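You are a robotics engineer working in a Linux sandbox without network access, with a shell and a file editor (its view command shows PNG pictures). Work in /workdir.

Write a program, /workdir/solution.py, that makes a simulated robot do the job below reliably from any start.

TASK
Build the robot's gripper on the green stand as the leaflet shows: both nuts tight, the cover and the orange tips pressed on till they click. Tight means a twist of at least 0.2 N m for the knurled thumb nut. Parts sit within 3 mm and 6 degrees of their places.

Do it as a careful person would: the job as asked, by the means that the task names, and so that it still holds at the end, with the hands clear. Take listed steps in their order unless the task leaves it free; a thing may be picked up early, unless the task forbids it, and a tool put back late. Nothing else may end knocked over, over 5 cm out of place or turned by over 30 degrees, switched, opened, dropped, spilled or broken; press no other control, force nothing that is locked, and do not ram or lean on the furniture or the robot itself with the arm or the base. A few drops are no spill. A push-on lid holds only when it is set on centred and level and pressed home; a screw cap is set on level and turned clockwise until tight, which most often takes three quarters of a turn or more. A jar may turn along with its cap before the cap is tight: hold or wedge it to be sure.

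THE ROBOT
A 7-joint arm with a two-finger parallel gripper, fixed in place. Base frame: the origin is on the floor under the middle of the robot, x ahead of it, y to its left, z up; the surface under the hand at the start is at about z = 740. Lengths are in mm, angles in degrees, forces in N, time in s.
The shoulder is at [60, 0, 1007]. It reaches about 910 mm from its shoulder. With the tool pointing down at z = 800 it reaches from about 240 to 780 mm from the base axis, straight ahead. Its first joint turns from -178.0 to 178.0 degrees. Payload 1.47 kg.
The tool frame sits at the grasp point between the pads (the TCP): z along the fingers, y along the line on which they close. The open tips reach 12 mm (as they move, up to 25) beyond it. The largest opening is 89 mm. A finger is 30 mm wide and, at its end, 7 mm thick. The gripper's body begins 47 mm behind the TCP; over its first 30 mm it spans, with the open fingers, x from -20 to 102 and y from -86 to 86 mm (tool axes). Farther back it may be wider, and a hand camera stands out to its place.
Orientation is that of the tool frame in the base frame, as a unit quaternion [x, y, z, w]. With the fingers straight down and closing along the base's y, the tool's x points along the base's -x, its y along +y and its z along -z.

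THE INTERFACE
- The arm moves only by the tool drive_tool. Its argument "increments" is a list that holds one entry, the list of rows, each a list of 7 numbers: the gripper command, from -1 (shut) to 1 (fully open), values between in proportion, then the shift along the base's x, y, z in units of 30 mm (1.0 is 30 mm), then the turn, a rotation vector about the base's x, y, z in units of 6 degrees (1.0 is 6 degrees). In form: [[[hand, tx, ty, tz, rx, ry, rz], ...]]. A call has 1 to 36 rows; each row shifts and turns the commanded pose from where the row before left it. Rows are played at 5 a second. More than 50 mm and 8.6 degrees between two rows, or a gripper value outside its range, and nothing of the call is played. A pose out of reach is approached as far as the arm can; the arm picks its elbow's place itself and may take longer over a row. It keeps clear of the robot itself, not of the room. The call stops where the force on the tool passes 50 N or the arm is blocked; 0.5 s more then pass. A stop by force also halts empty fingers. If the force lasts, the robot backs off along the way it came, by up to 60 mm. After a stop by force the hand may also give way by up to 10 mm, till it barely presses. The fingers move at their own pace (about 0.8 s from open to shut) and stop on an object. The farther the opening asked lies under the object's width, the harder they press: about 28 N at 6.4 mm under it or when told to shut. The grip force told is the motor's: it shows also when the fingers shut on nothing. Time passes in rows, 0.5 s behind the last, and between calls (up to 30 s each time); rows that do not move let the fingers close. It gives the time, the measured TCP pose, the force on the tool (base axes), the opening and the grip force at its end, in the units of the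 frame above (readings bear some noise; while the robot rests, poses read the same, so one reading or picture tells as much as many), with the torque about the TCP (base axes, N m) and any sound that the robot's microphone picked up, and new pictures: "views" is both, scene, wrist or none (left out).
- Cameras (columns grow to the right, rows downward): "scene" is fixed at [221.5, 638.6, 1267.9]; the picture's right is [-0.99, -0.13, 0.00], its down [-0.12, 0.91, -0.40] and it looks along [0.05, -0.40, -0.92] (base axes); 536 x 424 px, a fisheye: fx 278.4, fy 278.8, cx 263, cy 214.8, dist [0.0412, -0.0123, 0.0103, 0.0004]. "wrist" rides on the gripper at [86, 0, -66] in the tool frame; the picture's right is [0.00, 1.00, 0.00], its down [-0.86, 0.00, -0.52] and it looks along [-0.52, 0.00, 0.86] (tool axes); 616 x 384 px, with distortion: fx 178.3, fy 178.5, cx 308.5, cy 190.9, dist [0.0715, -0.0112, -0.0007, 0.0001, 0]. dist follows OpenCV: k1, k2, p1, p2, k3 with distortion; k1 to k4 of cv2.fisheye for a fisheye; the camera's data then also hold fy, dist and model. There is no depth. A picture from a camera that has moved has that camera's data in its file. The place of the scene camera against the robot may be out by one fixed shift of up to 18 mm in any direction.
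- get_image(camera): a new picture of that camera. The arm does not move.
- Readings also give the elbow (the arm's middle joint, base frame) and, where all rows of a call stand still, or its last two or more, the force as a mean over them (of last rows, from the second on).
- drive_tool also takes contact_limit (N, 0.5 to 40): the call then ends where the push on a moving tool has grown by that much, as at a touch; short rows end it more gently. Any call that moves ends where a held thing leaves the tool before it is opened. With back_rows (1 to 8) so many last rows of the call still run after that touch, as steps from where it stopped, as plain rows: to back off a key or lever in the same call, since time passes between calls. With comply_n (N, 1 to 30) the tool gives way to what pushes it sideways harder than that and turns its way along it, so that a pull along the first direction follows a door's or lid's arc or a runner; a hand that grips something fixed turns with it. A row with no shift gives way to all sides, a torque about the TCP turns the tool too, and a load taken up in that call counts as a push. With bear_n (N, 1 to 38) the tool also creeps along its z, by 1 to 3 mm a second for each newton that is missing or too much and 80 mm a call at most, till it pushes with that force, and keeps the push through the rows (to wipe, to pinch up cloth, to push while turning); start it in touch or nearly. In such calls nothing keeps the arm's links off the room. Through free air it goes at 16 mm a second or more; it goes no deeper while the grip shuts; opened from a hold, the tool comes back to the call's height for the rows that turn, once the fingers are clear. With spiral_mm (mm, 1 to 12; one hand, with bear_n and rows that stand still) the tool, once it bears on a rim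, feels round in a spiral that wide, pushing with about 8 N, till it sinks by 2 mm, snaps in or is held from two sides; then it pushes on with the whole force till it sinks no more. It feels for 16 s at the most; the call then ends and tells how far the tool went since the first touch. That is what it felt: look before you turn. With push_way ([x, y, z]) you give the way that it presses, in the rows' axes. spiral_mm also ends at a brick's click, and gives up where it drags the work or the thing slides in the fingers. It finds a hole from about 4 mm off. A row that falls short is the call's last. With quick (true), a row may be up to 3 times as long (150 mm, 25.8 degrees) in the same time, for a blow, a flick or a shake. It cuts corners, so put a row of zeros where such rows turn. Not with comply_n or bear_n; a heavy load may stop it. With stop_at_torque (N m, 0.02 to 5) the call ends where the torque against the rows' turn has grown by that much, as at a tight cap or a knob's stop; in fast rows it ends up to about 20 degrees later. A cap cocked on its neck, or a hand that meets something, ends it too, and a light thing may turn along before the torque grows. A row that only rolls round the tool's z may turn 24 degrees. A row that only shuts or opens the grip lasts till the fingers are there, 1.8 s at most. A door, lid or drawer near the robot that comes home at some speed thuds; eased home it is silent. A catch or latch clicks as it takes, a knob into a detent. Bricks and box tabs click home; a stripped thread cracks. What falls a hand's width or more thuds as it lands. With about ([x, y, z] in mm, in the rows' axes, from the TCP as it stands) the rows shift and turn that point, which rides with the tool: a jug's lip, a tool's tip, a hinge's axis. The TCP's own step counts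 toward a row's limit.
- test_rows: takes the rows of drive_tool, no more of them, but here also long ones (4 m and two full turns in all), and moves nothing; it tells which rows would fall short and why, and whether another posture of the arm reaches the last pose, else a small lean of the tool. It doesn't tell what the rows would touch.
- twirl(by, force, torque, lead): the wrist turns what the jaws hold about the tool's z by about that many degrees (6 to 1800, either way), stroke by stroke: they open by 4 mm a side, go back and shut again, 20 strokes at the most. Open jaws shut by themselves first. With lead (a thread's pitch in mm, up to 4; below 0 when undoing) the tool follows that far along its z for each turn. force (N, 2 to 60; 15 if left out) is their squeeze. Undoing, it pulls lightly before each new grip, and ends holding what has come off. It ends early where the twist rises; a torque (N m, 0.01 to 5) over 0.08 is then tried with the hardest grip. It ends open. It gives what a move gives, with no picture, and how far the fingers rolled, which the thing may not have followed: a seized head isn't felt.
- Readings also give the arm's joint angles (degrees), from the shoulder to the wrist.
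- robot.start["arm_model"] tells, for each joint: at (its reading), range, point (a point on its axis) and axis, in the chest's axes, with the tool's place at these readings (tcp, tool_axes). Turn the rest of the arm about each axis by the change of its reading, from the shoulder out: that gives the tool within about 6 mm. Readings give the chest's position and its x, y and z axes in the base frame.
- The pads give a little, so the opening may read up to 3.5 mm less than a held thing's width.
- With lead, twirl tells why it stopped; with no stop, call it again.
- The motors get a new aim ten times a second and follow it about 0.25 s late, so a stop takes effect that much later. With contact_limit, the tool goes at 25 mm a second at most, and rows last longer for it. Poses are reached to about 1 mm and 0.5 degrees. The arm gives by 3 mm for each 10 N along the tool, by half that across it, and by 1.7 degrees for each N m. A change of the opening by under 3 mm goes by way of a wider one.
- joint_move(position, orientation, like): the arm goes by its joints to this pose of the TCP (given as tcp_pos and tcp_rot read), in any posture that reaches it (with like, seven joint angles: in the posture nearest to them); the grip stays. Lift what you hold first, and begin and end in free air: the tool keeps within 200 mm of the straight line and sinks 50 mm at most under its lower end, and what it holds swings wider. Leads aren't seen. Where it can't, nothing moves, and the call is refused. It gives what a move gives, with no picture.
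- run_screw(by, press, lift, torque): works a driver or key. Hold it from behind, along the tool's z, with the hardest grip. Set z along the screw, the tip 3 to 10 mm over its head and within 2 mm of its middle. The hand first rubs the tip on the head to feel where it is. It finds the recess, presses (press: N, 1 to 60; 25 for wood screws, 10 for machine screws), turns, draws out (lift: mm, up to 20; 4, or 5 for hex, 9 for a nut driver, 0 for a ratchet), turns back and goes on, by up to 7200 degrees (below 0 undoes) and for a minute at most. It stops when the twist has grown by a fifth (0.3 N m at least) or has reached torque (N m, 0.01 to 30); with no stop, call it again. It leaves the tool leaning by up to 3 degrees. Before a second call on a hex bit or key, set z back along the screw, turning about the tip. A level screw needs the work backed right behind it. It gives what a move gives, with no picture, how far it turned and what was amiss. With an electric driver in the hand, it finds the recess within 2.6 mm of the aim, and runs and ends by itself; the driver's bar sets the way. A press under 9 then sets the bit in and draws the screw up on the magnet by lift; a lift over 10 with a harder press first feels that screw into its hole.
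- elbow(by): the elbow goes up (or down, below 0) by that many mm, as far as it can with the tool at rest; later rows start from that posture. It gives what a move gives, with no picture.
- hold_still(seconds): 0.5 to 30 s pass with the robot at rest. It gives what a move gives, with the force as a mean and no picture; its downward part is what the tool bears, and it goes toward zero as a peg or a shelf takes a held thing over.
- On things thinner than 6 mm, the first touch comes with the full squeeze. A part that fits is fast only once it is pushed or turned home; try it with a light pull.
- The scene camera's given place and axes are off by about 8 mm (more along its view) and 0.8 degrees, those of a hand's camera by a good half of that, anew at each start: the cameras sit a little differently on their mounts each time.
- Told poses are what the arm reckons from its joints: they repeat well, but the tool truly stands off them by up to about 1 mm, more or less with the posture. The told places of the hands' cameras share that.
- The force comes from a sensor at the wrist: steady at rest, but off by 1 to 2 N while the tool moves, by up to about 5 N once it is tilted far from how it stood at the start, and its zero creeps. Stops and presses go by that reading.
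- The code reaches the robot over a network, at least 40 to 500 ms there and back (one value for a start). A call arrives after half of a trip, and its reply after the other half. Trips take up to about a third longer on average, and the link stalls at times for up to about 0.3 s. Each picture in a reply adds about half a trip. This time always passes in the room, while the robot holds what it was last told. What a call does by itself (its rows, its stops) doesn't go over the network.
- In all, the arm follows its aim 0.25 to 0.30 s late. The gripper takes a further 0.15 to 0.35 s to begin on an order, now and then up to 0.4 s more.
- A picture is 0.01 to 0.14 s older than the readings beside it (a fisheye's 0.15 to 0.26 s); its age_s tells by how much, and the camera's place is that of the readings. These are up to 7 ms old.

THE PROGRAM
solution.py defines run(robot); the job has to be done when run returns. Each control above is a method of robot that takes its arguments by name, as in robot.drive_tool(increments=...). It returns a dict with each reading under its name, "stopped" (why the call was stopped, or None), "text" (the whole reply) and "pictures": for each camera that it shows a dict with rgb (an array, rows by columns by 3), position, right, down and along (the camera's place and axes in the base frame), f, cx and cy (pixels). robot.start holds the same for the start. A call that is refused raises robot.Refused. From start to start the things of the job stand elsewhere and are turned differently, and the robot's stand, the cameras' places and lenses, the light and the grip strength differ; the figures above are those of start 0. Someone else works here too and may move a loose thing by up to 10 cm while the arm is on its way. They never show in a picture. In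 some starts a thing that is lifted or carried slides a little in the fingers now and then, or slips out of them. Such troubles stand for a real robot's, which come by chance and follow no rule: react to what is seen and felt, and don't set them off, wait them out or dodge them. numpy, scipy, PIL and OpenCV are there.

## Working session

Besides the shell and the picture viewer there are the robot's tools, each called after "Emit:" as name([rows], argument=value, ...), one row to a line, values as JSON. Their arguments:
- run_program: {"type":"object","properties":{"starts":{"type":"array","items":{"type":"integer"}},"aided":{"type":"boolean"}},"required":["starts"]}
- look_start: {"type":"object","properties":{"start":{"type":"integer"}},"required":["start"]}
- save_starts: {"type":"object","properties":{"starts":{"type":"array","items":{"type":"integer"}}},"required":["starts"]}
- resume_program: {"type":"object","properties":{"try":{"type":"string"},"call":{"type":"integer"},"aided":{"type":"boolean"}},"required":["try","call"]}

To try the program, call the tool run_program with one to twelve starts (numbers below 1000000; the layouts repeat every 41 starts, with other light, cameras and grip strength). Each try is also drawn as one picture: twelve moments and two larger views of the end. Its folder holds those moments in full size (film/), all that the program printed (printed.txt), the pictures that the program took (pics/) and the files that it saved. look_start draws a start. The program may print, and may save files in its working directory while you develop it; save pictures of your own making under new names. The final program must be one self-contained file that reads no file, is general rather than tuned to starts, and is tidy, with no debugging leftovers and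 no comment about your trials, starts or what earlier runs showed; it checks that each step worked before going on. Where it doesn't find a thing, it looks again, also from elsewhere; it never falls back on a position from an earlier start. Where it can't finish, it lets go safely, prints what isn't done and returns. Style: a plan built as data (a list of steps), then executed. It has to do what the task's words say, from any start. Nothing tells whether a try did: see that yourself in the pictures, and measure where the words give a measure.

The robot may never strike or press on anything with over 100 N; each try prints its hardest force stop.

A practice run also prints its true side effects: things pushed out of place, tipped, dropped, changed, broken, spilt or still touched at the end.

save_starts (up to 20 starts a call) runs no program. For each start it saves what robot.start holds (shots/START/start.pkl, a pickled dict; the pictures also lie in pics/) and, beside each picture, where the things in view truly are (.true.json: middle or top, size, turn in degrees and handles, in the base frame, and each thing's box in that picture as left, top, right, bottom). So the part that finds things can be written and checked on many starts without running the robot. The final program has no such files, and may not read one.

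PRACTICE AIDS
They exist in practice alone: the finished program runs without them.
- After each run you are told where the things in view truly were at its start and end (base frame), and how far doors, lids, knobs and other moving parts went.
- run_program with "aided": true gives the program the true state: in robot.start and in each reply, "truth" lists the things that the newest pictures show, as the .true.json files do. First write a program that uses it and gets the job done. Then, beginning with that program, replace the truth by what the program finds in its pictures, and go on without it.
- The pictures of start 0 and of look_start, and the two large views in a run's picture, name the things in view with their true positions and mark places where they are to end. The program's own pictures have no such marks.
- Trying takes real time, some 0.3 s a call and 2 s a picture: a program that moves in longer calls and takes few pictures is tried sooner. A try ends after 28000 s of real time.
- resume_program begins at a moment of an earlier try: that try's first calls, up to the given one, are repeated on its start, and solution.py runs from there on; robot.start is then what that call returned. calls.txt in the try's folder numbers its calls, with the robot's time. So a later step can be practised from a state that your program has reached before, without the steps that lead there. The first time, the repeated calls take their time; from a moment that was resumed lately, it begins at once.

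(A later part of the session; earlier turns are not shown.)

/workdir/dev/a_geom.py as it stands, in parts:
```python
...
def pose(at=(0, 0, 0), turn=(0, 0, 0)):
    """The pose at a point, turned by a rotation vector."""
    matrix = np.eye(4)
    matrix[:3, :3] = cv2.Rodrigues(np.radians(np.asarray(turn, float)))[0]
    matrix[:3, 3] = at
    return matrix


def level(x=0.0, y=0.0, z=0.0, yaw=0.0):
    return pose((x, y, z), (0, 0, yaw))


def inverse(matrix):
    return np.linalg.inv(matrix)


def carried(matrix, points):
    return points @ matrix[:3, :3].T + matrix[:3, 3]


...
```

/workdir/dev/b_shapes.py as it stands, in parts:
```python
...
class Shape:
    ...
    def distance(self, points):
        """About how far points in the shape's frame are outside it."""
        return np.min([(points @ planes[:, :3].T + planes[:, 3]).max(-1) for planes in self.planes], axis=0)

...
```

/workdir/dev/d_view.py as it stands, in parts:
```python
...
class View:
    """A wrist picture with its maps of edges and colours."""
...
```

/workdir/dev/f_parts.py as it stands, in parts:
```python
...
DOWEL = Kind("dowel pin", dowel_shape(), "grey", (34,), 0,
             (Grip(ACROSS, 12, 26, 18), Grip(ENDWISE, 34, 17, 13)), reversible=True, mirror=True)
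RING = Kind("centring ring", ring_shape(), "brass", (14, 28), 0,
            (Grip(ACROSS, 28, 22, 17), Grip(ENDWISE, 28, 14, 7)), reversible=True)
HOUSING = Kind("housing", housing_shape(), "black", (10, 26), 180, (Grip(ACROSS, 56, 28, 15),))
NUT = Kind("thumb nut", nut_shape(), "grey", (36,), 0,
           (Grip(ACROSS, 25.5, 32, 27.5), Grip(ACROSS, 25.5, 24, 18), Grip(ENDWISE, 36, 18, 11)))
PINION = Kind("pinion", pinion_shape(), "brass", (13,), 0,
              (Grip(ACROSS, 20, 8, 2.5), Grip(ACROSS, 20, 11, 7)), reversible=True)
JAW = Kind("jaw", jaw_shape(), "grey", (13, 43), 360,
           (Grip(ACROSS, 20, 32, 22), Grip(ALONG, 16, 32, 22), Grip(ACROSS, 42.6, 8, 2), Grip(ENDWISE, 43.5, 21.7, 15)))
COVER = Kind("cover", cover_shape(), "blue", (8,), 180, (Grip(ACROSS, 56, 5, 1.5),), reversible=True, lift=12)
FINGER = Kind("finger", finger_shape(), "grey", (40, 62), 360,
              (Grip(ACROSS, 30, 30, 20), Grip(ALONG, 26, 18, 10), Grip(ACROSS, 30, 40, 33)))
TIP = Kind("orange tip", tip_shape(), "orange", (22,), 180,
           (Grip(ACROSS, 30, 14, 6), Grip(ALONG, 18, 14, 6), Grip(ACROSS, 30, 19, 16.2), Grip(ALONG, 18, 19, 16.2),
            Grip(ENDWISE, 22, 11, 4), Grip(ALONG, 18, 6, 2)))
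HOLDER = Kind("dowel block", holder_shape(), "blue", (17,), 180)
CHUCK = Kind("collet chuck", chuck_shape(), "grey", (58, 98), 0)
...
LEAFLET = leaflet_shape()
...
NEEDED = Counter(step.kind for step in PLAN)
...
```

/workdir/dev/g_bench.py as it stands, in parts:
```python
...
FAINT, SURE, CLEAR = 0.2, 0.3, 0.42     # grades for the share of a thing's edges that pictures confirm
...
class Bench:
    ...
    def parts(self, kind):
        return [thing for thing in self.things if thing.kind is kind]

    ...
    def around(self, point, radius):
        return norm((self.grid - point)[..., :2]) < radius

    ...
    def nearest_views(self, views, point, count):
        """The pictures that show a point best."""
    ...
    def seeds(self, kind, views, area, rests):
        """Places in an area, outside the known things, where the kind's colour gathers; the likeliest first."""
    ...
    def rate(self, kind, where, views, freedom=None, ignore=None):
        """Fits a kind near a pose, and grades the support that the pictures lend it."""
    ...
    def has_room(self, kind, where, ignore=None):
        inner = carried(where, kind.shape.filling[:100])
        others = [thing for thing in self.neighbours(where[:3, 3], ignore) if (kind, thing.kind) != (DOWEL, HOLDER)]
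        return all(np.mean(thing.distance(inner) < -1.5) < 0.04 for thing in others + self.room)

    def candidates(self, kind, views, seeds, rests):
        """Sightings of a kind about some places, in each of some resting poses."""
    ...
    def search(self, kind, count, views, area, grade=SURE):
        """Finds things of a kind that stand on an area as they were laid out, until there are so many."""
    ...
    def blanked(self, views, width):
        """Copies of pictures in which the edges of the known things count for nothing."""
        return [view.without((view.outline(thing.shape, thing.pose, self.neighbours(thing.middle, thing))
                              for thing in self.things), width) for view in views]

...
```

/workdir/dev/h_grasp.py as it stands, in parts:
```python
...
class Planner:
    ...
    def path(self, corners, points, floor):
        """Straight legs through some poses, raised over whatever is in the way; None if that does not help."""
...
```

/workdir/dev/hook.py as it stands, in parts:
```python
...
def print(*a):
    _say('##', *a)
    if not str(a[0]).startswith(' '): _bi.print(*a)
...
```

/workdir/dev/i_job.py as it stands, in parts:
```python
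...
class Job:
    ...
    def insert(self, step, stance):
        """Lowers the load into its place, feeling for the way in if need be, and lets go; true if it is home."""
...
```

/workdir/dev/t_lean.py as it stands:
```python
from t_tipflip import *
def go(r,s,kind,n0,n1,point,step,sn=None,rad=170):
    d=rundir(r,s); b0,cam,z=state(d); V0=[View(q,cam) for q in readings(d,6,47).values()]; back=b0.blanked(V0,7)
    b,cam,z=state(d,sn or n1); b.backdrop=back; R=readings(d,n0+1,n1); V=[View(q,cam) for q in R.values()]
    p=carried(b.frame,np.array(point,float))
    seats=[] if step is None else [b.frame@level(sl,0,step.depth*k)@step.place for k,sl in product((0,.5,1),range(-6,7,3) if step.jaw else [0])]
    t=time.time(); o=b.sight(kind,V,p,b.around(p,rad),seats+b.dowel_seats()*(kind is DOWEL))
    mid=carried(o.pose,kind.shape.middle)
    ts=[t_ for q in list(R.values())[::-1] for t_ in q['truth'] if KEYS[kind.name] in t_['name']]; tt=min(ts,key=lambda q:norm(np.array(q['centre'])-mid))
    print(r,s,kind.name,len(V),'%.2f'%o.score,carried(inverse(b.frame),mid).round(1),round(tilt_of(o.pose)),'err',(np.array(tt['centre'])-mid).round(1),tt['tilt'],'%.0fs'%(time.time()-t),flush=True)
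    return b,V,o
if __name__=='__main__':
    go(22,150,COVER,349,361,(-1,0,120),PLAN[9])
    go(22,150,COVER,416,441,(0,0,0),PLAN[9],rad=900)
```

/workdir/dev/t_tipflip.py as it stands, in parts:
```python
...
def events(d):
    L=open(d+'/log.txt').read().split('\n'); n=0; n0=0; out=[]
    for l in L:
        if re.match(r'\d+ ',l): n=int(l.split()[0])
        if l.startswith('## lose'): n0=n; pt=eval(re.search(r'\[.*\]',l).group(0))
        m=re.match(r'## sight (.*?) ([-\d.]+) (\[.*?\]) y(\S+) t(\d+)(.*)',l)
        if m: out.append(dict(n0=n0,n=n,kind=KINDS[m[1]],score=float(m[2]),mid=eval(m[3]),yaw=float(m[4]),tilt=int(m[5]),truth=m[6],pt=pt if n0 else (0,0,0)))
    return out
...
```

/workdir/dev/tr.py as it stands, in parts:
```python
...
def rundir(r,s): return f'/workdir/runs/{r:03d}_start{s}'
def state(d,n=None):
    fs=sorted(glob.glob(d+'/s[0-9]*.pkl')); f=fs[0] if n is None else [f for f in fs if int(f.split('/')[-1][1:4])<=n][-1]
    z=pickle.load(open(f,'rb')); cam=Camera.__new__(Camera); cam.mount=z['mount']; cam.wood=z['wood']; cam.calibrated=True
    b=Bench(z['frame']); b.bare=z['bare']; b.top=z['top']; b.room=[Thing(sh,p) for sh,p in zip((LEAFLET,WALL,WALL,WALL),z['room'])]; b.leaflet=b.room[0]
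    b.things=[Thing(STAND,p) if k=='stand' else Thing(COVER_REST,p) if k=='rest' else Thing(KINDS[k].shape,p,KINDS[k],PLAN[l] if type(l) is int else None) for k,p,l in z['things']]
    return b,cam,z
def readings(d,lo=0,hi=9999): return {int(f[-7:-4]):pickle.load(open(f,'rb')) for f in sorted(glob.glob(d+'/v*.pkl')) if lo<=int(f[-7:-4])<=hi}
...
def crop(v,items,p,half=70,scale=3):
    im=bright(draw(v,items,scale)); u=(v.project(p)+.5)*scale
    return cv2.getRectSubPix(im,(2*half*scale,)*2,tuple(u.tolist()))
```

View /workdir/runs/025_start180/film.png

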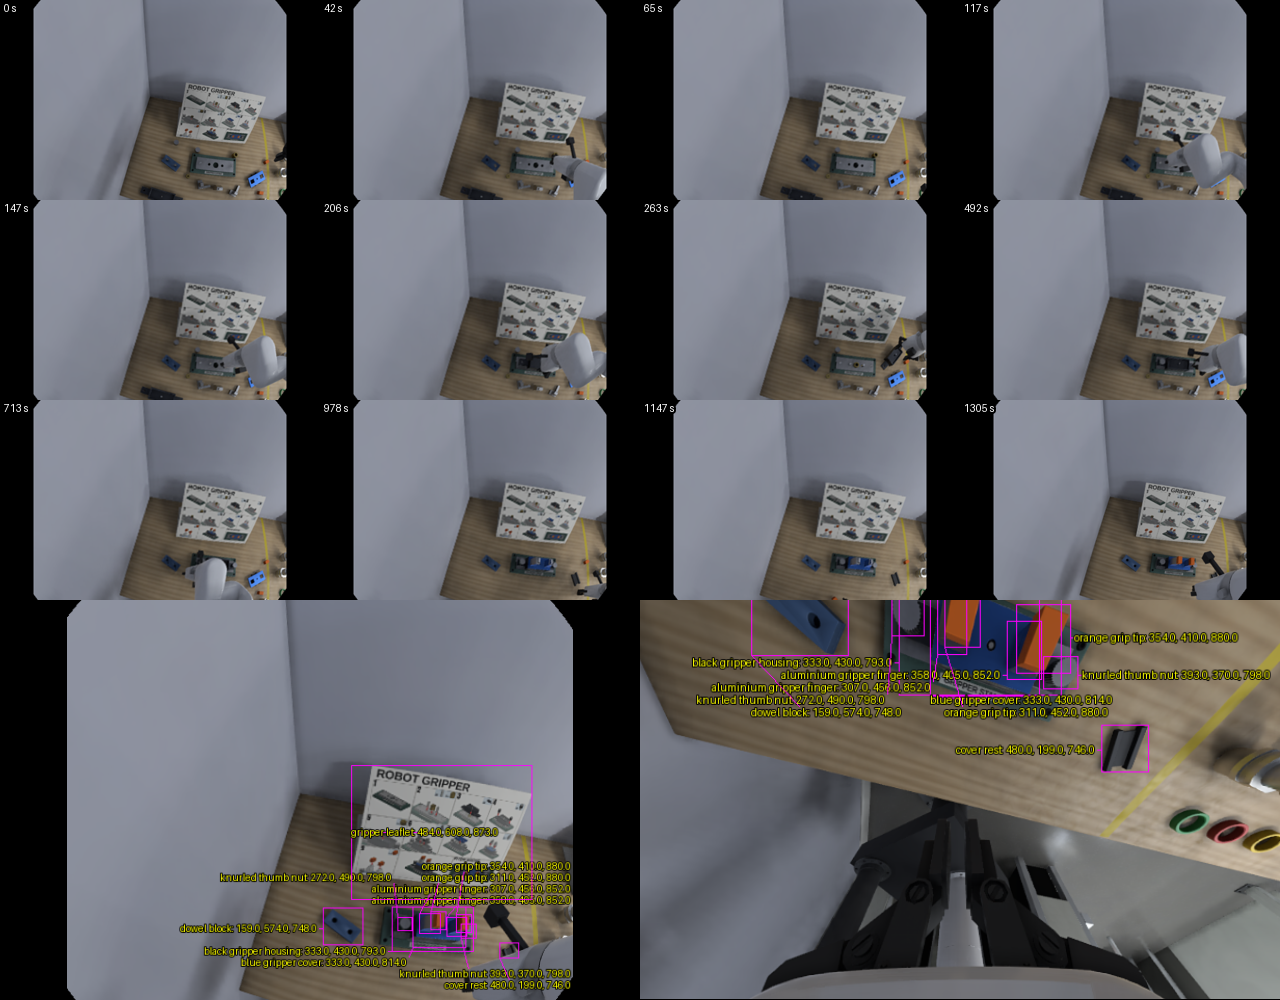

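```bash
cd /workdir/runs; for s in 174 177; do echo "=== $s"; grep -B14 -A12 "not between" 025_start$s/log.txt | cut -c1-190; done; echo === 170; grep "^##" 025_start170/log.txt | grep -vE "thing|gap|relocate|drift" | cut -c1-150 | sed -n 8,60p
```

```text
=== 174
## relocate thumb nut 0.68 [0.4, -0.4, 0.0] 
## placed thumb nut 
## grasp pinion [174.4, -9.8, 6.5] y45 t0 direct True lean 0/0 to t0 w20 h0.0 p0.0 q0.3
218 637.0 drive 28  [174.2, -9.9, 97.1] y75.2 t0.2 F [0.4, 0.0, 0.2] w 33.9 j5,-4,1 
219 638.1 drive 2 {'views': 'wrist'} [174.1, -10.0, 97.1] y75.0 t0.2 F [0.5, 0.0, 0.1] w 33.9 j5,-4,2 
## relocate pinion 0.56 [-0.3, -0.3, 0.0] 
220 641.6 drive 14 {'contact_limit': 4.0} [174.3, -10.0, 30.1] y75.0 t0.2 F [0.5, -0.3, 0.3] w 33.9 j5,-4,2 
221 642.6 drive 2 {'views': 'wrist'} [174.1, -10.2, 30.2] y75.0 t0.2 F [0.6, 0.0, 0.1] w 33.9 j5,-4,2 
## relocate pinion 0.14 [1.3, -1.8, 0.0] 
222 643.5 drive 1  [174.2, -10.0, 27.8] y75.0 t0.2 F [0.6, -0.3, 0.0] w 33.9 j5,-4,2 
223 645.0 drive 1  [174.2, -10.0, 27.7] y75.0 t0.2 F [0.3, -0.2, 0.1] w 0.0 j5,-4,2 
224 646.0 drive 2  [174.2, -10.0, 27.7] y75.0 t0.2 F [0.5, -0.2, 0.2] w 0.0 j5,-4,2 
225 647.5 drive 1  [174.3, -10.2, 27.5] y75.0 t0.2 F [0.5, -0.4, -0.3] w 33.9 j5,-4,2 
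## lose pinion [174.0, -10.0, 6.0]
## Setback: the pinion is not between the fingers as it should be.
226 649.3 drive 6  [174.4, -10.6, 96.4] y75.0 t0.2 F [0.3, 0.1, 0.0] w 33.9 j5,-4,2 
228 655.1 drive 25  [170.9, 25.7, 130.5] y-160.5 t27.9 F [0.7, -0.3, -0.1] w 8.1 j31,-27,-109 
229 656.1 drive 2 {'views': 'wrist'} [170.9, 25.7, 130.7] y-160.5 t27.9 F [0.6, 0.1, -0.2] w 8.1 j31,-27,-109 
231 660.3 drive 16  [186.0, 38.9, 79.8] y123.7 t30.9 F [0.9, -0.1, 0.0] w 8.1 j7,-4,-43 
232 661.4 drive 2 {'views': 'wrist'} [186.2, 38.9, 80.0] y123.8 t30.9 F [1.1, -0.1, -0.3] w 8.1 j7,-4,-43 
233 662.5 drive 2  [186.6, 38.8, 102.6] y123.7 t30.9 F [0.7, 0.2, 0.0] w 8.1 j8,-3,-43 
235 666.7 drive 17  [188.0, 39.4, 79.5] y25.4 t30.9 F [0.6, -0.1, 0.3] w 8.1 j-15,24,28 
236 667.7 drive 2 {'views': 'wrist'} [188.2, 39.0, 79.5] y25.4 t30.9 F [0.9, 0.0, 0.0] w 8.1 j-15,24,28 
237 668.9 drive 2  [188.7, 39.2, 102.6] y25.4 t30.9 F [1.0, 0.0, -0.3] w 8.1 j-17,22,29 
239 672.6 drive 15  [195.7, 19.6, 132.7] y-50.4 t27.9 F [1.1, 0.0, 0.2] w 8.1 j-41,41,99 
240 673.7 drive 2 {'views': 'wrist'} [195.8, 19.6, 132.6] y-50.4 t27.9 F [1.1, 0.0, 0.0] w 8.1 j-41,41,99 
## sight pinion 0.63 [186.0, 55.3, 6.5] y45 t0 
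=== 177
## grasp thumb nut [-127.6, 60.7, 18.0] y45 t0 direct True lean 0/0 to t0 w25 h0.0 p0.0 q0.2
127 218.3 elbow  {'by': 300} [-0.5, 0.4, 111.7] y-179.9 t0.1 F [0.0, -0.2, 0.2] w 65.5 j20,-8,-65 out of reach, approached as far as the arm can: row 1
129 221.9 drive 11  [-127.6, 60.1, 96.9] y120.1 t0.4 F [0.4, -0.2, 0.4] w 39.8 j9,-6,1 
130 222.9 drive 2 {'views': 'wrist'} [-127.6, 60.1, 97.3] y120.1 t0.3 F [0.1, 0.1, 0.8] w 39.8 j9,-6,1 
## relocate thumb nut 0.21 [-0.3, -1.8, 0.0] 
131 223.8 drive 1  [-126.7, 59.8, 97.4] y120.1 t0.3 F [0.1, -0.4, 0.6] w 39.8 j9,-6,1 
132 226.3 drive 9 {'contact_limit': 4.0} [-125.7, 59.8, 54.3] y120.1 t0.3 F [0.1, -0.1, 0.5] w 39.8 j8,-7,1 
133 227.3 drive 2 {'views': 'wrist'} [-125.8, 60.0, 54.4] y120.1 t0.3 F [0.3, 0.1, 0.7] w 39.8 j8,-7,1 
## relocate thumb nut 0.19 [-0.3, 0.2, 0.0] 
134 228.2 drive 1  [-126.7, 59.1, 52.3] y120.1 t0.3 F [-0.1, -0.3, 0.5] w 39.8 j8,-7,1 
135 229.9 drive 1  [-126.7, 59.1, 52.3] y120.1 t0.3 F [-0.3, -0.3, 0.4] w 0.0 j8,-7,1 
136 230.9 drive 2  [-126.7, 59.1, 52.3] y120.1 t0.3 F [0.0, -0.3, 0.3] w 0.0 j8,-7,1 
137 232.3 drive 1  [-126.7, 59.1, 52.3] y120.1 t0.3 F [0.0, -0.1, 0.6] w 40.2 j8,-7,1 
## lose thumb nut [-127.0, 59.0, 18.0]
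## Setback: the thumb nut is not between the fingers as it should be.
138 233.7 drive 4  [-126.7, 58.8, 95.5] y120.1 t0.3 F [-0.3, 0.0, 0.6] w 40.2 j9,-7,1 
140 239.5 drive 25  [-154.6, 83.5, 135.0] y-118.9 t31.1 F [-0.4, -0.3, 0.2] w 8.2 j33,-35,-103 
141 240.5 drive 2 {'views': 'wrist'} [-154.6, 83.5, 135.1] y-118.9 t31.1 F [-0.4, 0.1, 0.2] w 8.2 j33,-35,-103 
143 244.4 drive 16  [-151.4, 103.5, 79.4] y166.9 t31.0 F [-0.6, -0.2, 0.2] w 8.2 j11,-11,-38 
144 245.5 drive 2 {'views': 'wrist'} [-151.2, 103.5, 79.4] y166.9 t31.0 F [-0.6, 0.1, 0.1] w 8.2 j11,-11,-38 
145 246.6 drive 2  [-151.6, 104.0, 102.5] y167.0 t31.1 F [-0.7, 0.1, 0.4] w 8.2 j12,-11,-38 
147 250.7 drive 17  [-147.4, 104.9, 79.6] y68.1 t30.7 F [-0.1, -0.1, 0.4] w 8.2 j-13,18,32 
148 251.7 drive 2 {'views': 'wrist'} [-147.4, 104.7, 79.6] y68.1 t30.7 F [-0.1, 0.1, 0.1] w 8.2 j-13,18,32 
149 252.8 drive 2  [-147.6, 104.7, 102.3] y68.0 t30.5 F [-0.9, 0.3, 0.2] w 8.2 j-14,17,33 
151 256.5 drive 15  [-130.9, 96.5, 136.1] y-6.6 t31.1 F [-0.6, 0.4, 0.5] w 8.2 j-35,37,101 
152 257.5 drive 2 {'views': 'wrist'} [-130.9, 96.5, 136.1] y-6.6 t31.1 F [-0.8, 0.0, 0.5] w 8.2 j-35,37,101 
## sight thumb nut 0.68 [-60.1, 103.4, 18.0] y45 t0 
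=== 170
## grasp housing [-254.2, -168.9, 23.0] y153 t0 direct True lean 0/0 to t0 w56 h0.0 p0.1 q0.3
## hand housing  tool x [-1.0, 0.0, -0.0]
## placed housing 
## grasp thumb nut [-289.2, 172.5, 18.0] y45 t0 direct False lean 26/26 to t0 w25 h1.0 p1.9 q1.3
## hand thumb nut  tool x [-0.6, 0.6, 0.4]
## lose thumb nut [-336.0, -60.0, 18.0]
## sight thumb nut 0.37 [-336.0, -58.9, 18.0] y45 t0 
## sight thumb nut 0.35 [-82.8, -1.1, 69.5] y0 t27 
## sight thumb nut 0.36 [-389.2, -49.2, 18.0] y45 t0 
## sight thumb nut 0.37 [-389.3, -49.0, 18.0] y45 t0 
## grasp thumb nut [-265.2, 229.1, 18.0] y45 t0 direct False lean 65/65 to t0 w25 h1.0 p4.5 q3.3
## lose thumb nut [47.0, -98.0, 32.0]
## Setback: the thumb nut slipped out of the fingers.
## sight thumb nut 0.7 [53.6, -107.6, 18.0] y45 t0 
## grasp thumb nut [53.6, -107.6, 18.0] y45 t0 direct True lean 0/0 to t0 w25 h0.0 p0.0 q0.2
## hand thumb nut  tool x [-1.0, 0.3, 0.0]
## placed thumb nut 
## grasp thumb nut [-389.3, -49.0, 18.0] y45 t0 direct False lean 18/18 to t0 w25 h1.0 p1.9 q0.9
## hand thumb nut  tool x [0.2, 0.9, -0.3]
## lose thumb nut [288.0, -24.0, 18.0]
## sight thumb nut 0.66 [288.7, -23.0, 18.0] y45 t0 
## grasp thumb nut [288.7, -23.0, 18.0] y45 t0 direct True lean 0/0 to t0 w25 h0.0 p0.0 q0.3
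## lose thumb nut [288.0, -23.0, 28.0]
## Setback: the thumb nut slipped out of the fingers.
## sight thumb nut 0.64 [288.8, -23.8, 18.0] y45 t0 
## grasp thumb nut [288.8, -23.8, 18.0] y45 t0 direct True lean 0/0 to t0 w25 h0.0 p0.0 q0.3
## hand thumb nut  tool x [1.0, 0.3, 0.0]
## placed thumb nut 
## grasp pinion [-26.0, -78.2, 6.5] y45 t0 direct True lean 0/0 to t0 w20 h1.5 p0.0 q0.3
## hand pinion  tool x [-0.0, 1.0, 0.0]
## placed pinion 
## grasp jaw [80.0, 93.2, 21.8] y-2 t0 direct True lean 0/0 to t0 w20 h0.0 p0.4 q0.3
## hand jaw  tool x [-1.0, -0.0, -0.0]
## placed jaw 
## grasp jaw [-14.2, -155.0, 21.7] y-161 t0 direct True lean 0/0 to t0 w20 h0.0 p0.3 q0.4
## hand jaw  tool x [1.0, 0.0, -0.0]
## placed jaw 
## grasp cover [194.1, -84.5, 16.0] y150 t0 direct True lean 0/0 to t0 w56 h0.0 p0.3 q0.3
## hand cover  tool x [-1.0, -0.0, 0.0]
## touch cover [-0.0, 0.0, 102.3] y90.0 t0.0 1
## placed cover 
## grasp finger [157.1, 141.3, 31.0] y-89 t0 direct True lean 26/26 to t0 w30 h1.0 p1.3 q1.6
## lose finger [157.0, 141.0, 31.0]
## Setback: the finger is not where it was.
## sight finger 0.3 [172.5, 107.8, 31.0] y153 t0 
## sight finger 0.3 [172.5, 107.9, 31.0] y153 t0 
## sight finger 0.3 [172.5, 107.8, 31.0] y153 t0 
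## sight finger 0.17 [410.7, 263.7, 13.0] y0 t90 
## grasp finger [172.5, 107.8, 31.0] y153 t0 direct True lean 0/0 to t0 w30 h0.0 p0.3 q0.4
## grasp finger [178.5, 105.7, 31.0] y154 t0 direct True lean 0/0 to t0 w30 h0.0 p0.3 q0.4
## hand finger  tool x [1.0, 0.0, 0.0]
## placed finger 
## grasp finger [-34.5, -0.0, 112.5] y0 t0 direct True lean 0/0 to t0 w30 h0.0 p0.3 q0.3
```

```bash
cd /workdir/dev; cat t_show.py; grep -nE "^## (sight|lose) (finger|thumb)" -B1 ../runs/025_start170/log.txt | cut -c1-120; cat > /tmp/t7.py <<'EOF'
import sys; sys.path.insert(0,'/workdir/dev')
from t_lean import *
d=rundir(25,170); E=events(d)
b0,cam,z=state(d); V0=[View(q,cam) for q in readings(d,6,47).values()]; back=b0.blanked(V0,7)
ims=[]
for e in [E[0],E[3],[e for e in E if e['kind'] is FINGER][0]]:
    b,cam,z=state(d,e['n']); b.backdrop=back; V=[View(q,cam) for q in readings(d,e['n0']+1,e['n']).values()]; k=e['kind']
    w=b.frame@level(*e['mid'][:2],0,e['yaw']); w[:3,3]+=(carried(b.frame,np.array(e['mid']))-carried(w,k.shape.middle))
    s=b.rate(k,w,V); s2=b.rate(k,w,b.blanked(V,2)); s3=b.rate(k,s.pose,back)
    print(k.name,len(V),'raw %.2f blanked %.2f backdrop %.2f'%(s.score,s2.score,s3.score),s3.length)
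    mid=carried(w,k.shape.middle)
    ims.append(np.hstack([crop(v,[(k.shape,s.pose)],mid,50,3) for v in b.nearest_views(V,mid,4)]+[crop(v,[(k.shape,s3.pose)],mid,50,3) for v in b.nearest_views(V0,mid,1)]))
cv2.imwrite('/tmp/x.png',np.vstack(ims)[...,::-1])
EOF
OMP_NUM_THREADS=1 python /tmp/t7.py
```

```text
from tr import *
np.set_printoptions(suppress=True)
KEYS = {'dowel pin': 'dowel pin', 'centring ring': 'centring ring', 'housing': 'housing', 'thumb nut': 'thumb nut', 'pinion': 'pinion', 'jaw': 'jaw', 'cover': 'gripper cover', 'finger': 'gripper finger', 'orange tip': 'grip tip'}
def true_pose(kind,r,near):
    t=min([t for t in r['truth'] if KEYS[kind.name] in t['name']],key=lambda t:norm(np.array(t['centre'])-near))
    return level(*t['centre'],t['yaw'])@level(*-kind.shape.middle),t
if __name__=='__main__':
    ims=[]
    for r_,s,n in ((17,14,39),(17,14,47),(17,14,98),(17,14,104),(17,14,58),(17,14,69)):
        d=rundir(r_,s); b,cam,z=state(d,n); r=readings(d,n,n)[n]; v=View(r,cam); w,t=true_pose(DOWEL,r,v.tool[:3,3]); c=np.array(t['centre'])
        ims.append(np.vstack([crop(v,[],c,26,4),crop(v,[(DOWEL.shape,w)],c,26,4)]))
    print(t)
    cv2.imwrite('../tmp/a.png',np.hstack(ims))
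186-141 247.9 drive 7  [-330.0, -65.6, 100.6] y134.8 t26.0 F [-0.2, -0.5, 0.3] w 35.6 j-1,12,-16 
187:## lose thumb nut [-336.0, -60.0, 18.0]
--
199-157 278.6 drive 2 {'views': 'wrist'} [-349.4, -24.1, 136.0] y5.2 t31.1 F [-0.2, -0.5, 0.4] w 7.1 j-47,52,92 
200:## sight thumb nut 0.37 [-336.0, -58.9, 18.0] y45 t0 
--
209-170 305.6 drive 2 {'views': 'wrist'} [-337.7, -79.6, 173.5] y-103.1 t29.6 F [-0.1, -0.3, 0.3] w 7.1 j56,-40,-103 
210:## sight thumb nut 0.35 [-82.8, -1.1, 69.5] y0 t27 
--
231-201 357.0 drive 2 {'views': 'wrist'} [210.2, 22.0, 138.9] y75.3 t30.9 F [-0.2, -0.6, 0.2] w 7.1 j-8,9,-7 
232:## sight thumb nut 0.36 [-389.2, -49.2, 18.0] y45 t0 
--
242-215 398.4 drive 2 {'views': 'wrist'} [-308.1, -29.3, 116.0] y-106.0 t30.8 F [0.1, -0.4, 0.5] w 7.1 j52,-58,-95 
243:## sight thumb nut 0.37 [-389.3, -49.0, 18.0] y45 t0 
--
259-230 446.8 drive 29  [90.1, -166.7, 54.2] y74.8 t65.9 F [-0.4, -0.7, 0.3] w 0.0 j-38,22,54 stopped in row 29: the hel
260:## lose thumb nut [47.0, -98.0, 32.0]
--
276-249 482.2 drive 2 {'views': 'wrist'} [33.0, -86.4, 106.2] y-137.3 t1.9 F [-0.1, 0.0, 0.3] w 8.0 j19,-3,-126 
277:## sight thumb nut 0.7 [53.6, -107.6, 18.0] y45 t0 
--
332-292 690.2 drive 7  [289.9, -18.2, 100.8] y75.1 t17.6 F [0.2, 0.0, 0.7] w 36.0 j-8,3,-10 
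333:## lose thumb nut [288.0, -24.0, 18.0]
--
343-306 714.6 drive 2 {'views': 'wrist'} [311.7, -2.1, 125.0] y-59.9 t21.7 F [-0.1, 0.0, 0.6] w 8.0 j-56,47,96 
344:## sight thumb nut 0.66 [288.7, -23.0, 18.0] y45 t0 
--
357-317 732.1 drive 3 {'contact_limit': 12} [288.2, -23.4, 62.3] y59.6 t0.3 F [0.1, 0.1, 0.6] w 13.2 j-6,4,4 
358:## lose thumb nut [288.0, -23.0, 28.0]
--
370-332 757.0 drive 2 {'views': 'wrist'} [286.9, 9.8, 125.6] y-166.9 t22.2 F [0.1, 0.0, 0.6] w 8.0 j47,-38,-101 
371:## sight thumb nut 0.64 [288.8, -23.8, 18.0] y45 t0 
--
554-## relocate finger 0.16 [-1.1, 1.4, 0.0] 
555:## lose finger [157.0, 141.0, 31.0]
--
566-481 1132.6 drive 2 {'views': 'wrist'} [153.3, 141.8, 135.5] y-41.1 t30.7 F [0.1, 0.2, 0.5] w 8.4 j-30,31,108 
567:## sight finger 0.3 [172.5, 107.8, 31.0] y153 t0 
--
576-494 1156.8 drive 2 {'views': 'wrist'} [123.6, 134.3, 175.3] y-152.7 t30.9 F [0.2, 0.0, 0.9] w 8.4 j41,-36,-103 
577:## sight finger 0.3 [172.5, 107.9, 31.0] y153 t0 
--
598-525 1200.8 drive 2 {'views': 'wrist'} [209.7, 21.3, 139.2] y75.3 t31.1 F [0.1, -0.2, 0.6] w 8.4 j-2,3,-2 
599:## sight finger 0.3 [172.5, 107.8, 31.0] y153 t0 
--
609-539 1241.3 drive 2 {'views': 'wrist'} [185.1, 148.5, 113.4] y-157.9 t31.0 F [0.0, -0.2, 0.5] w 7.1 j32,-41,-99 
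610:## sight finger 0.17 [410.7, 263.7, 13.0] y0 t90 
thumb nut 4 raw 0.39 blanked 0.39 backdrop 0.04 758.92875699918
thumb nut 22 raw 0.40 blanked 0.40 backdrop 0.06 785.5769156730973
finger 4 raw 0.60 blanked 0.60 backdrop 0.62 1468.5192122195494
```

View /tmp/x.png

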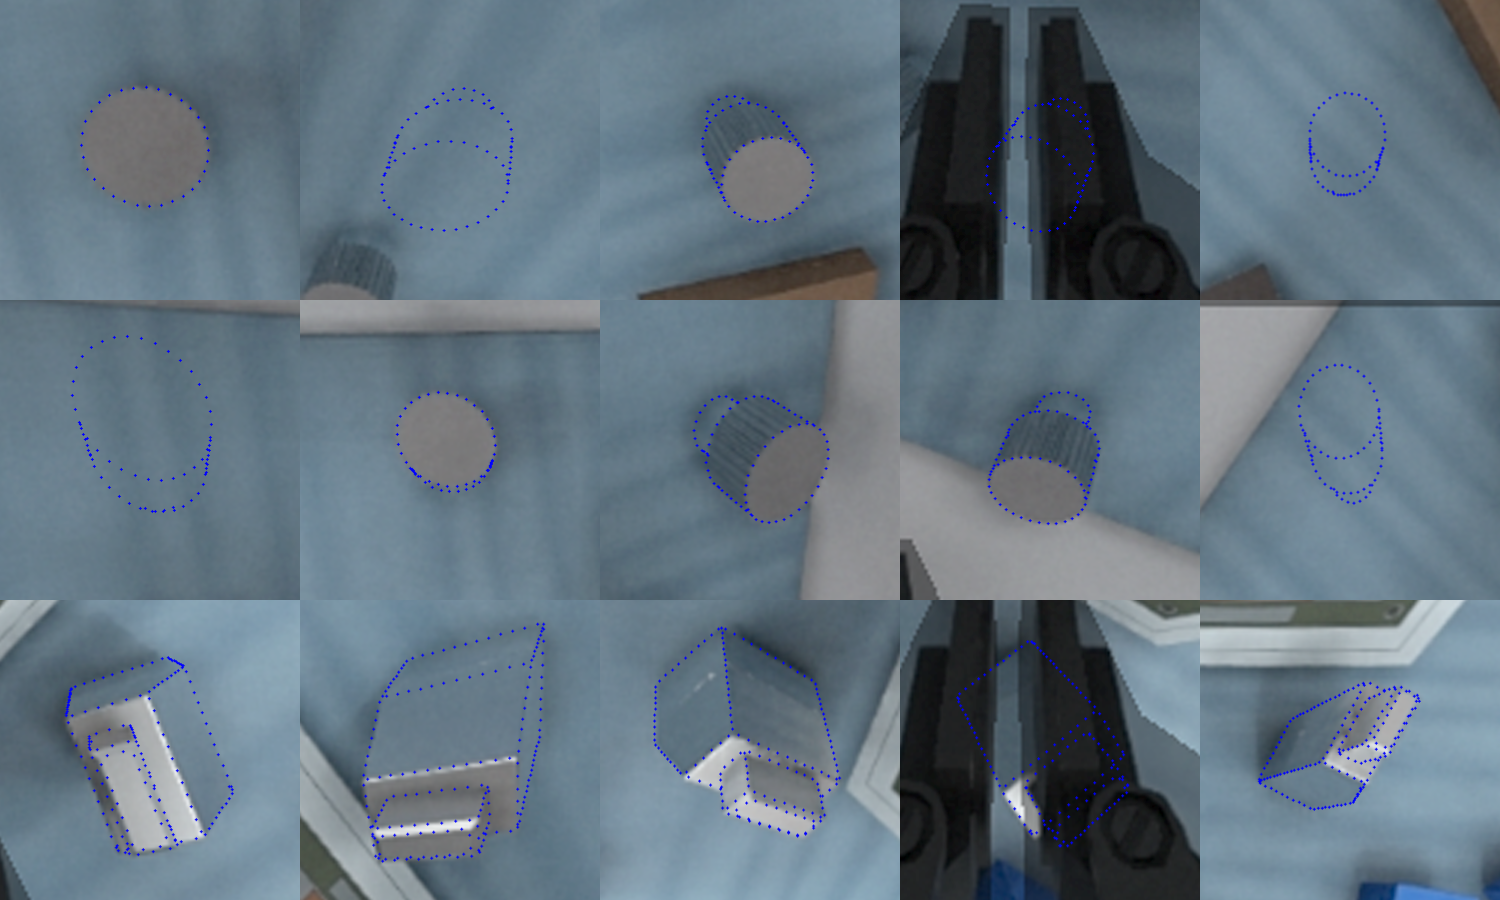

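```bash
cd /workdir/dev; cat t_stock.py; cat > /tmp/t8.py <<'EOF'
import sys; sys.path.insert(0,'/workdir/dev')
from t_lean import *
d=rundir(25,170)
b,cam,z=state(d); V=[View(q,cam) for q in readings(d,6,47).values()]; print(len(V))
L=lambda p: carried(inverse(b.frame),p).round(1)
print([(t.kind.name,L(t.middle)) for t in b.things if t.kind in (FINGER,JAW,NUT)])
b.things=[t for t in b.things if t.kind not in (FINGER,NUT,DOWEL)]
rests=[level()]; area=b.around(b.frame[:3,3],520); S=b.seeds(FINGER,V,area,rests)
for s,c in zip(S,b.candidates(FINGER,V,S,rests)): print(L(s),L(carried(c.pose,FINGER.shape.middle)),round(c.score,2))
EOF
OMP_NUM_THREADS=1 python /tmp/t8.py; grep "^## thing" ../runs/025_start170/log.txt
```

```text
from t_show import *
from collections import Counter
KEYS.update({'dowel block':'dowel block','collet chuck':'chuck'})
def stock(d):
    n0=int(sorted(glob.glob(d+'/s[0-9]*.pkl'))[0].split('/')[-1][1:4]); b,cam,z=state(d); R=readings(d,6,n0); V=[View(r,cam) for r in R.values()]
    b.things=b.things[:1]; centre=b.frame[:3,3]; needed=Counter(s.kind for s in PLAN); t0=time.time(); sc={}
    old=b.rate
    def rate(k,*a,**kw):
        o=old(k,*a,**kw); sc[id(o.pose)]=o.score; keep.append(o); return o
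    keep=[]; b.rate=rate
    for grade,kind in product((CLEAR,SURE),(HOUSING, COVER, HOLDER, RING, PINION, TIP, CHUCK, JAW, FINGER, NUT, DOWEL)):
        b.search(kind, needed[kind] or (4 if kind is CHUCK else 1), V, b.around(centre, 700 if kind is CHUCK else 520), grade)
    tr={'truth':[t for r in R.values() for t in r['truth']]}; o=[]
    for p in b.things:
        if p.kind:
            w,t=true_pose(p.kind,tr,p.middle); w[2,3]=p.pose[2,3]; e=mismatch(p.kind,w,p.pose)
            if e>5 or sc[id(p.pose)]<0.36 and p.kind not in (DOWEL,CHUCK): o.append('%s s%.2f e%.0f'%(p.kind.name,sc[id(p.pose)],e))
    print(d[-12:],'%.0fs'%(time.time()-t0),'chucks',len(b.parts(CHUCK)),'missing',[k.name for k in needed if len(b.parts(k))<needed[k]],o,flush=True)
for r in sys.argv[1:]:
    for d in sorted(glob.glob('../runs/%s*'%r)): stock(d)
15
[('jaw', array([ -14.2, -155. ,   21.7])), ('jaw', array([80. , 93.2, 21.8])), ('finger', array([ 274.9, -189.1,   31. ])), ('thumb nut', array([-289.2,  172.5,   18. ])), ('thumb nut', array([-265.2,  229.1,   18. ])), ('finger', array([157.1, 141.3,  31. ]))]
[-288.  168.    0.] [-290.1  165.3   31. ] 0.13
[ 268. -188.    0.] [ 274.9 -189.1   31. ] 0.65
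[172. 112.   0.] [172.3 107.8  31. ] 0.62
[-268.  224.    0.] [-239.6  217.3   31. ] 0.21
[-268.  204.    0.] [-241.3  205.4   31. ] 0.15
[188. 148.   0.] [197.1 163.   31. ] 0.28
[-152.  144.    0.] [-129.4  130.8   31. ] 0.18
[-172.  144.    0.] [-146.6  130.4   31. ] 0.17
[-172. -180.    0.] [-178.6 -206.1   31. ] 0.23
[128. 132.   0.] [117.3 148.5  31. ] 0.31
[512.  -4.   0.] [541.9 -10.8  31. ] 0.33
[456. -72.   0.] [458.4 -43.1  31. ] 0.16
[512. -32.   0.] [486.4 -21.6  31. ] 0.22
[484. -56.   0.] [466.5 -41.5  31. ] 0.26
[-212.  176.    0.] [-194.   164.4   31. ] 0.17
[ -8. 136.   0.] [-20.5 156.9  31. ] 0.26
## thing housing [-254.2, -168.9, 0.0] y153.0 t0.0
## thing cover [194.1, -84.5, 12.0] y150.3 t0.0
## thing dowel block [-318.4, 19.9, 0.0] y164.1 t0.0
## thing centring ring [-201.4, 23.4, 0.0] y45.0 t0.0
## thing pinion [-26.0, -78.2, 0.0] y45.0 t0.0
## thing orange tip [210.6, 47.5, 0.0] y81.5 t0.0
## thing orange tip [262.1, 57.3, 0.0] y122.9 t0.0
## thing collet chuck [499.2, 70.1, 0.0] y45.0 t0.0
## thing collet chuck [449.5, -29.5, 0.0] y45.0 t0.0
## thing jaw [3.8, -149.0, -0.0] y-161.3 t0.0
## thing jaw [61.0, 93.8, 0.0] y-1.9 t0.0
## thing finger [274.9, -189.1, 0.0] y167.3 t0.0
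## thing thumb nut [-289.2, 172.5, 0.0] y45.0 t0.0
## thing thumb nut [-265.2, 229.1, 0.0] y45.0 t0.0
## thing dowel pin [-295.7, 13.2, 5.0] y164.1 t0.0
## thing dowel pin [-341.8, 26.2, 5.0] y164.1 t0.0
## thing finger [157.1, 141.3, 0.0] y-89.2 t0.0
```

```bash
cd /workdir/dev; ls ../runs/025_start170/*.pkl | head -24 | xargs -n1 basename | tr '\n' ' '; cat >> /tmp/t8.py <<'EOF'
c=b.candidates(FINGER,V,S[2:3],rests)[0]; print('room',b.has_room(FINGER,c.pose),[(L(t.pose[:3,3]),np.mean(t.distance(carried(c.pose,FINGER.shape.filling[:100]))<-1.5)) for t in b.room])
EOF
OMP_NUM_THREADS=1 python /tmp/t8.py | tail -1; sed -n 175,200p b_shapes.py; OMP_NUM_THREADS=1 python - <<'EOF'
import sys; sys.path.insert(0,'/workdir/dev')
from t_lean import *
d=rundir(25,170)
b,cam,z=state(d); V=[View(q,cam) for q in readings(d,6,60).values()]; print(list(readings(d,6,60)))
p=carried(b.frame,np.array([172,108,30.]))
cv2.imwrite('/tmp/x.png',np.vstack([np.hstack([crop(v,[(FINGER.shape,[t for t in b.parts(FINGER)][1].pose),(LEAFLET,b.leaflet.pose)],p,70,2) for v in b.nearest_views(V[:16],p,10)[k:k+5]]) for k in (0,5)]))
EOF
```

```text
s048.pkl s067.pkl s085.pkl s097.pkl s105.pkl s117.pkl s124.pkl s137.pkl s141.pkl s157.pkl s170.pkl s201.pkl s215.pkl s230.pkl s249.pkl s263.pkl s274.pkl s287.pkl s292.pkl s306.pkl s317.pkl s332.pkl s345.pkl s361.pkl room True [(array([  1.1, 149.2,   0. ]), np.float64(0.0)), (array([-424.,   -0.,    0.]), np.float64(0.0)), (array([716.,   0.,   0.]), np.float64(0.0)), (array([ -0., 352.,   0.]), np.float64(0.0))]
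    shape = Shape(8).solid(span(-210, 210, 0, 195), 0, 265, span(-210, 210, 150, 160))
    corners = [(-210, 150, 265), (-210, 0, 0), (210, 0, 0), (210, 150, 265)]
    for a, b in zip(corners, corners[1:]):
        shape.line(a, b)
    return shape.finish()


def plain_shape(outline, height, top=None):
    return Shape().solid(outline, 0, height, top).finish()


def skin(solids, step):
    """Points about a step apart on the faces of convex solids."""
    points = []
    for corners in solids:
        for a, b, c in corners[ConvexHull(corners).simplices]:
            count = int(max(norm(a - b), norm(b - c), norm(c - a)) / step) + 1
            u, v = np.tril_indices(count + 1)
            points.append(a + np.outer(u / count, b - a) + np.outer(v / count, c - b))
    points = np.vstack(points)
    thinned = points[np.unique(np.round(points / (0.7 * step)), axis=0, return_index=True)[1]]
    return np.vstack([thinned, *solids])
[7, 9, 11, 13, 15, 17, 20, 23, 26, 29, 32, 35, 38, 41, 45, 48, 51, 54]
```

View /tmp/x.png

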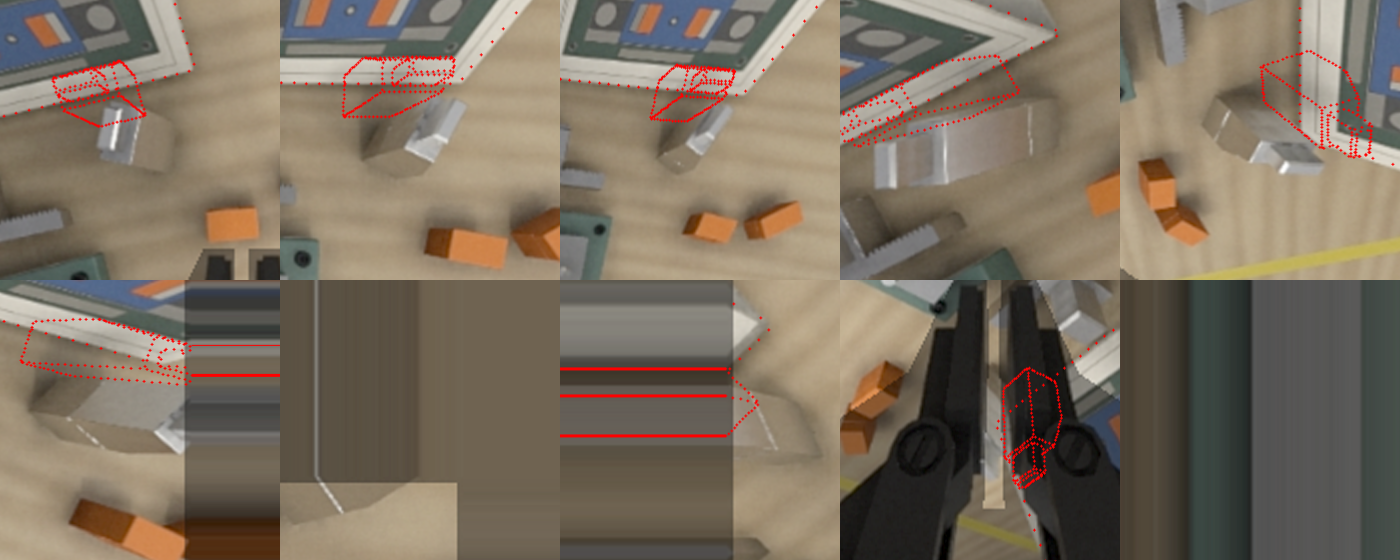

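```bash
cd /workdir/dev; sed -i 's/readings(d,6,47)/readings(d,6,48)/' /tmp/t8.py; OMP_NUM_THREADS=1 python /tmp/t8.py; OMP_NUM_THREADS=1 python - <<'EOF'
import sys; sys.path.insert(0,'/workdir/dev')
from t_lean import *
d=rundir(25,170)
b,cam,z=state(d); V=[View(q,cam) for q in readings(d,6,48).values()]
L=lambda p: carried(inverse(b.frame),p).round(1)
b.things=b.things[:1]; oc=b.candidates
def cand(k,v,S,r):
    o=oc(k,v,S,r)
    if k is FINGER: print([(L(s)[:2].tolist(),L(c.pose[:3,3])[:2].tolist(),round(c.score,2),b.has_room(k,c.pose)) for s,c in zip(S,o) if abs(L(s)[0]-170)<60])
    return o
b.candidates=cand
for grade,kind in product((CLEAR,SURE),(HOUSING, COVER, HOLDER, RING, PINION, TIP, CHUCK, JAW, FINGER, NUT, DOWEL)):
    b.search(kind, NEEDED[kind] or (4 if kind is CHUCK else 1), V, b.around(b.frame[:3,3], 700 if kind is CHUCK else 520), grade)
print([(t.kind.name,L(t.middle).tolist()) for t in b.things[1:] if t.kind])
EOF
```

```text
16
[('jaw', array([ -14.2, -155. ,   21.7])), ('jaw', array([80. , 93.2, 21.8])), ('finger', array([ 274.9, -189.1,   31. ])), ('thumb nut', array([-289.2,  172.5,   18. ])), ('thumb nut', array([-265.2,  229.1,   18. ])), ('finger', array([157.1, 141.3,  31. ]))]
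[-288.  168.    0.] [-290.1  165.3   31. ] 0.13
[172. 116.   0.] [164.1 141.3  31. ] 0.36
[ 268. -188.    0.] [ 274.9 -189.1   31. ] 0.65
[-268.  224.    0.] [-239.6  217.3   31. ] 0.21
[-268.  204.    0.] [-241.3  205.4   31. ] 0.15
[188. 148.   0.] [157.1 141.3  31. ] 0.37
[-152.  144.    0.] [-129.4  130.8   31. ] 0.18
[-172.  144.    0.] [-146.6  130.4   31. ] 0.17
[128. 132.   0.] [106.7 141.5  31. ] 0.33
[-172. -180.    0.] [-178.6 -206.1   31. ] 0.23
[512.  -4.   0.] [500.4 -29.7  31. ] 0.18
[488. -56.   0.] [466.6 -41.4  31. ] 0.26
[512. -32.   0.] [500.4 -29.7  31. ] 0.18
[-212.  176.    0.] [-194.   164.4   31. ] 0.17
[456.  52.   0.] [484.4  57.8  31. ] 0.2
[212. 184.   0.] [200.  163.7  31. ] 0.23
room True [(array([  1.1, 149.2,   0. ]), np.float64(0.0)), (array([-424.,   -0.,    0.]), np.float64(0.0)), (array([716.,   0.,   0.]), np.float64(0.0)), (array([ -0., 352.,   0.]), np.float64(0.0))]
[([172.0, 116.0], [164.1, 141.3], np.float64(0.36), True), ([188.0, 148.0], [157.1, 141.3], np.float64(0.37), True), ([128.0, 132.0], [106.7, 141.5], np.float64(0.33), True), ([212.0, 184.0], [200.0, 163.7], np.float64(0.23), False)]
[([172.0, 116.0], [164.1, 141.3], np.float64(0.36), True), ([188.0, 148.0], [157.1, 141.3], np.float64(0.37), True), ([128.0, 132.0], [106.7, 141.5], np.float64(0.33), True), ([212.0, 184.0], [200.0, 163.7], np.float64(0.23), False)]
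[('housing', [-254.2, -168.9, 23.0]), ('cover', [194.1, -84.5, 16.0]), ('dowel block', [-318.4, 19.9, 8.5]), ('centring ring', [-201.4, 23.4, 14.0]), ('pinion', [-26.0, -78.2, 6.5]), ('orange tip', [210.6, 47.5, 11.0]), ('orange tip', [262.1, 57.3, 11.0]), ('collet chuck', [499.2, 70.1, 49.0]), ('collet chuck', [449.5, -29.5, 49.0]), ('jaw', [-14.2, -155.0, 21.7]), ('jaw', [80.0, 93.2, 21.8]), ('finger', [274.9, -189.1, 31.0]), ('thumb nut', [-289.2, 172.5, 18.0]), ('thumb nut', [-265.2, 229.1, 18.0]), ('dowel pin', [-295.7, 13.2, 22.0]), ('dowel pin', [-341.8, 26.2, 22.0]), ('finger', [157.1, 141.3, 31.0])]
```

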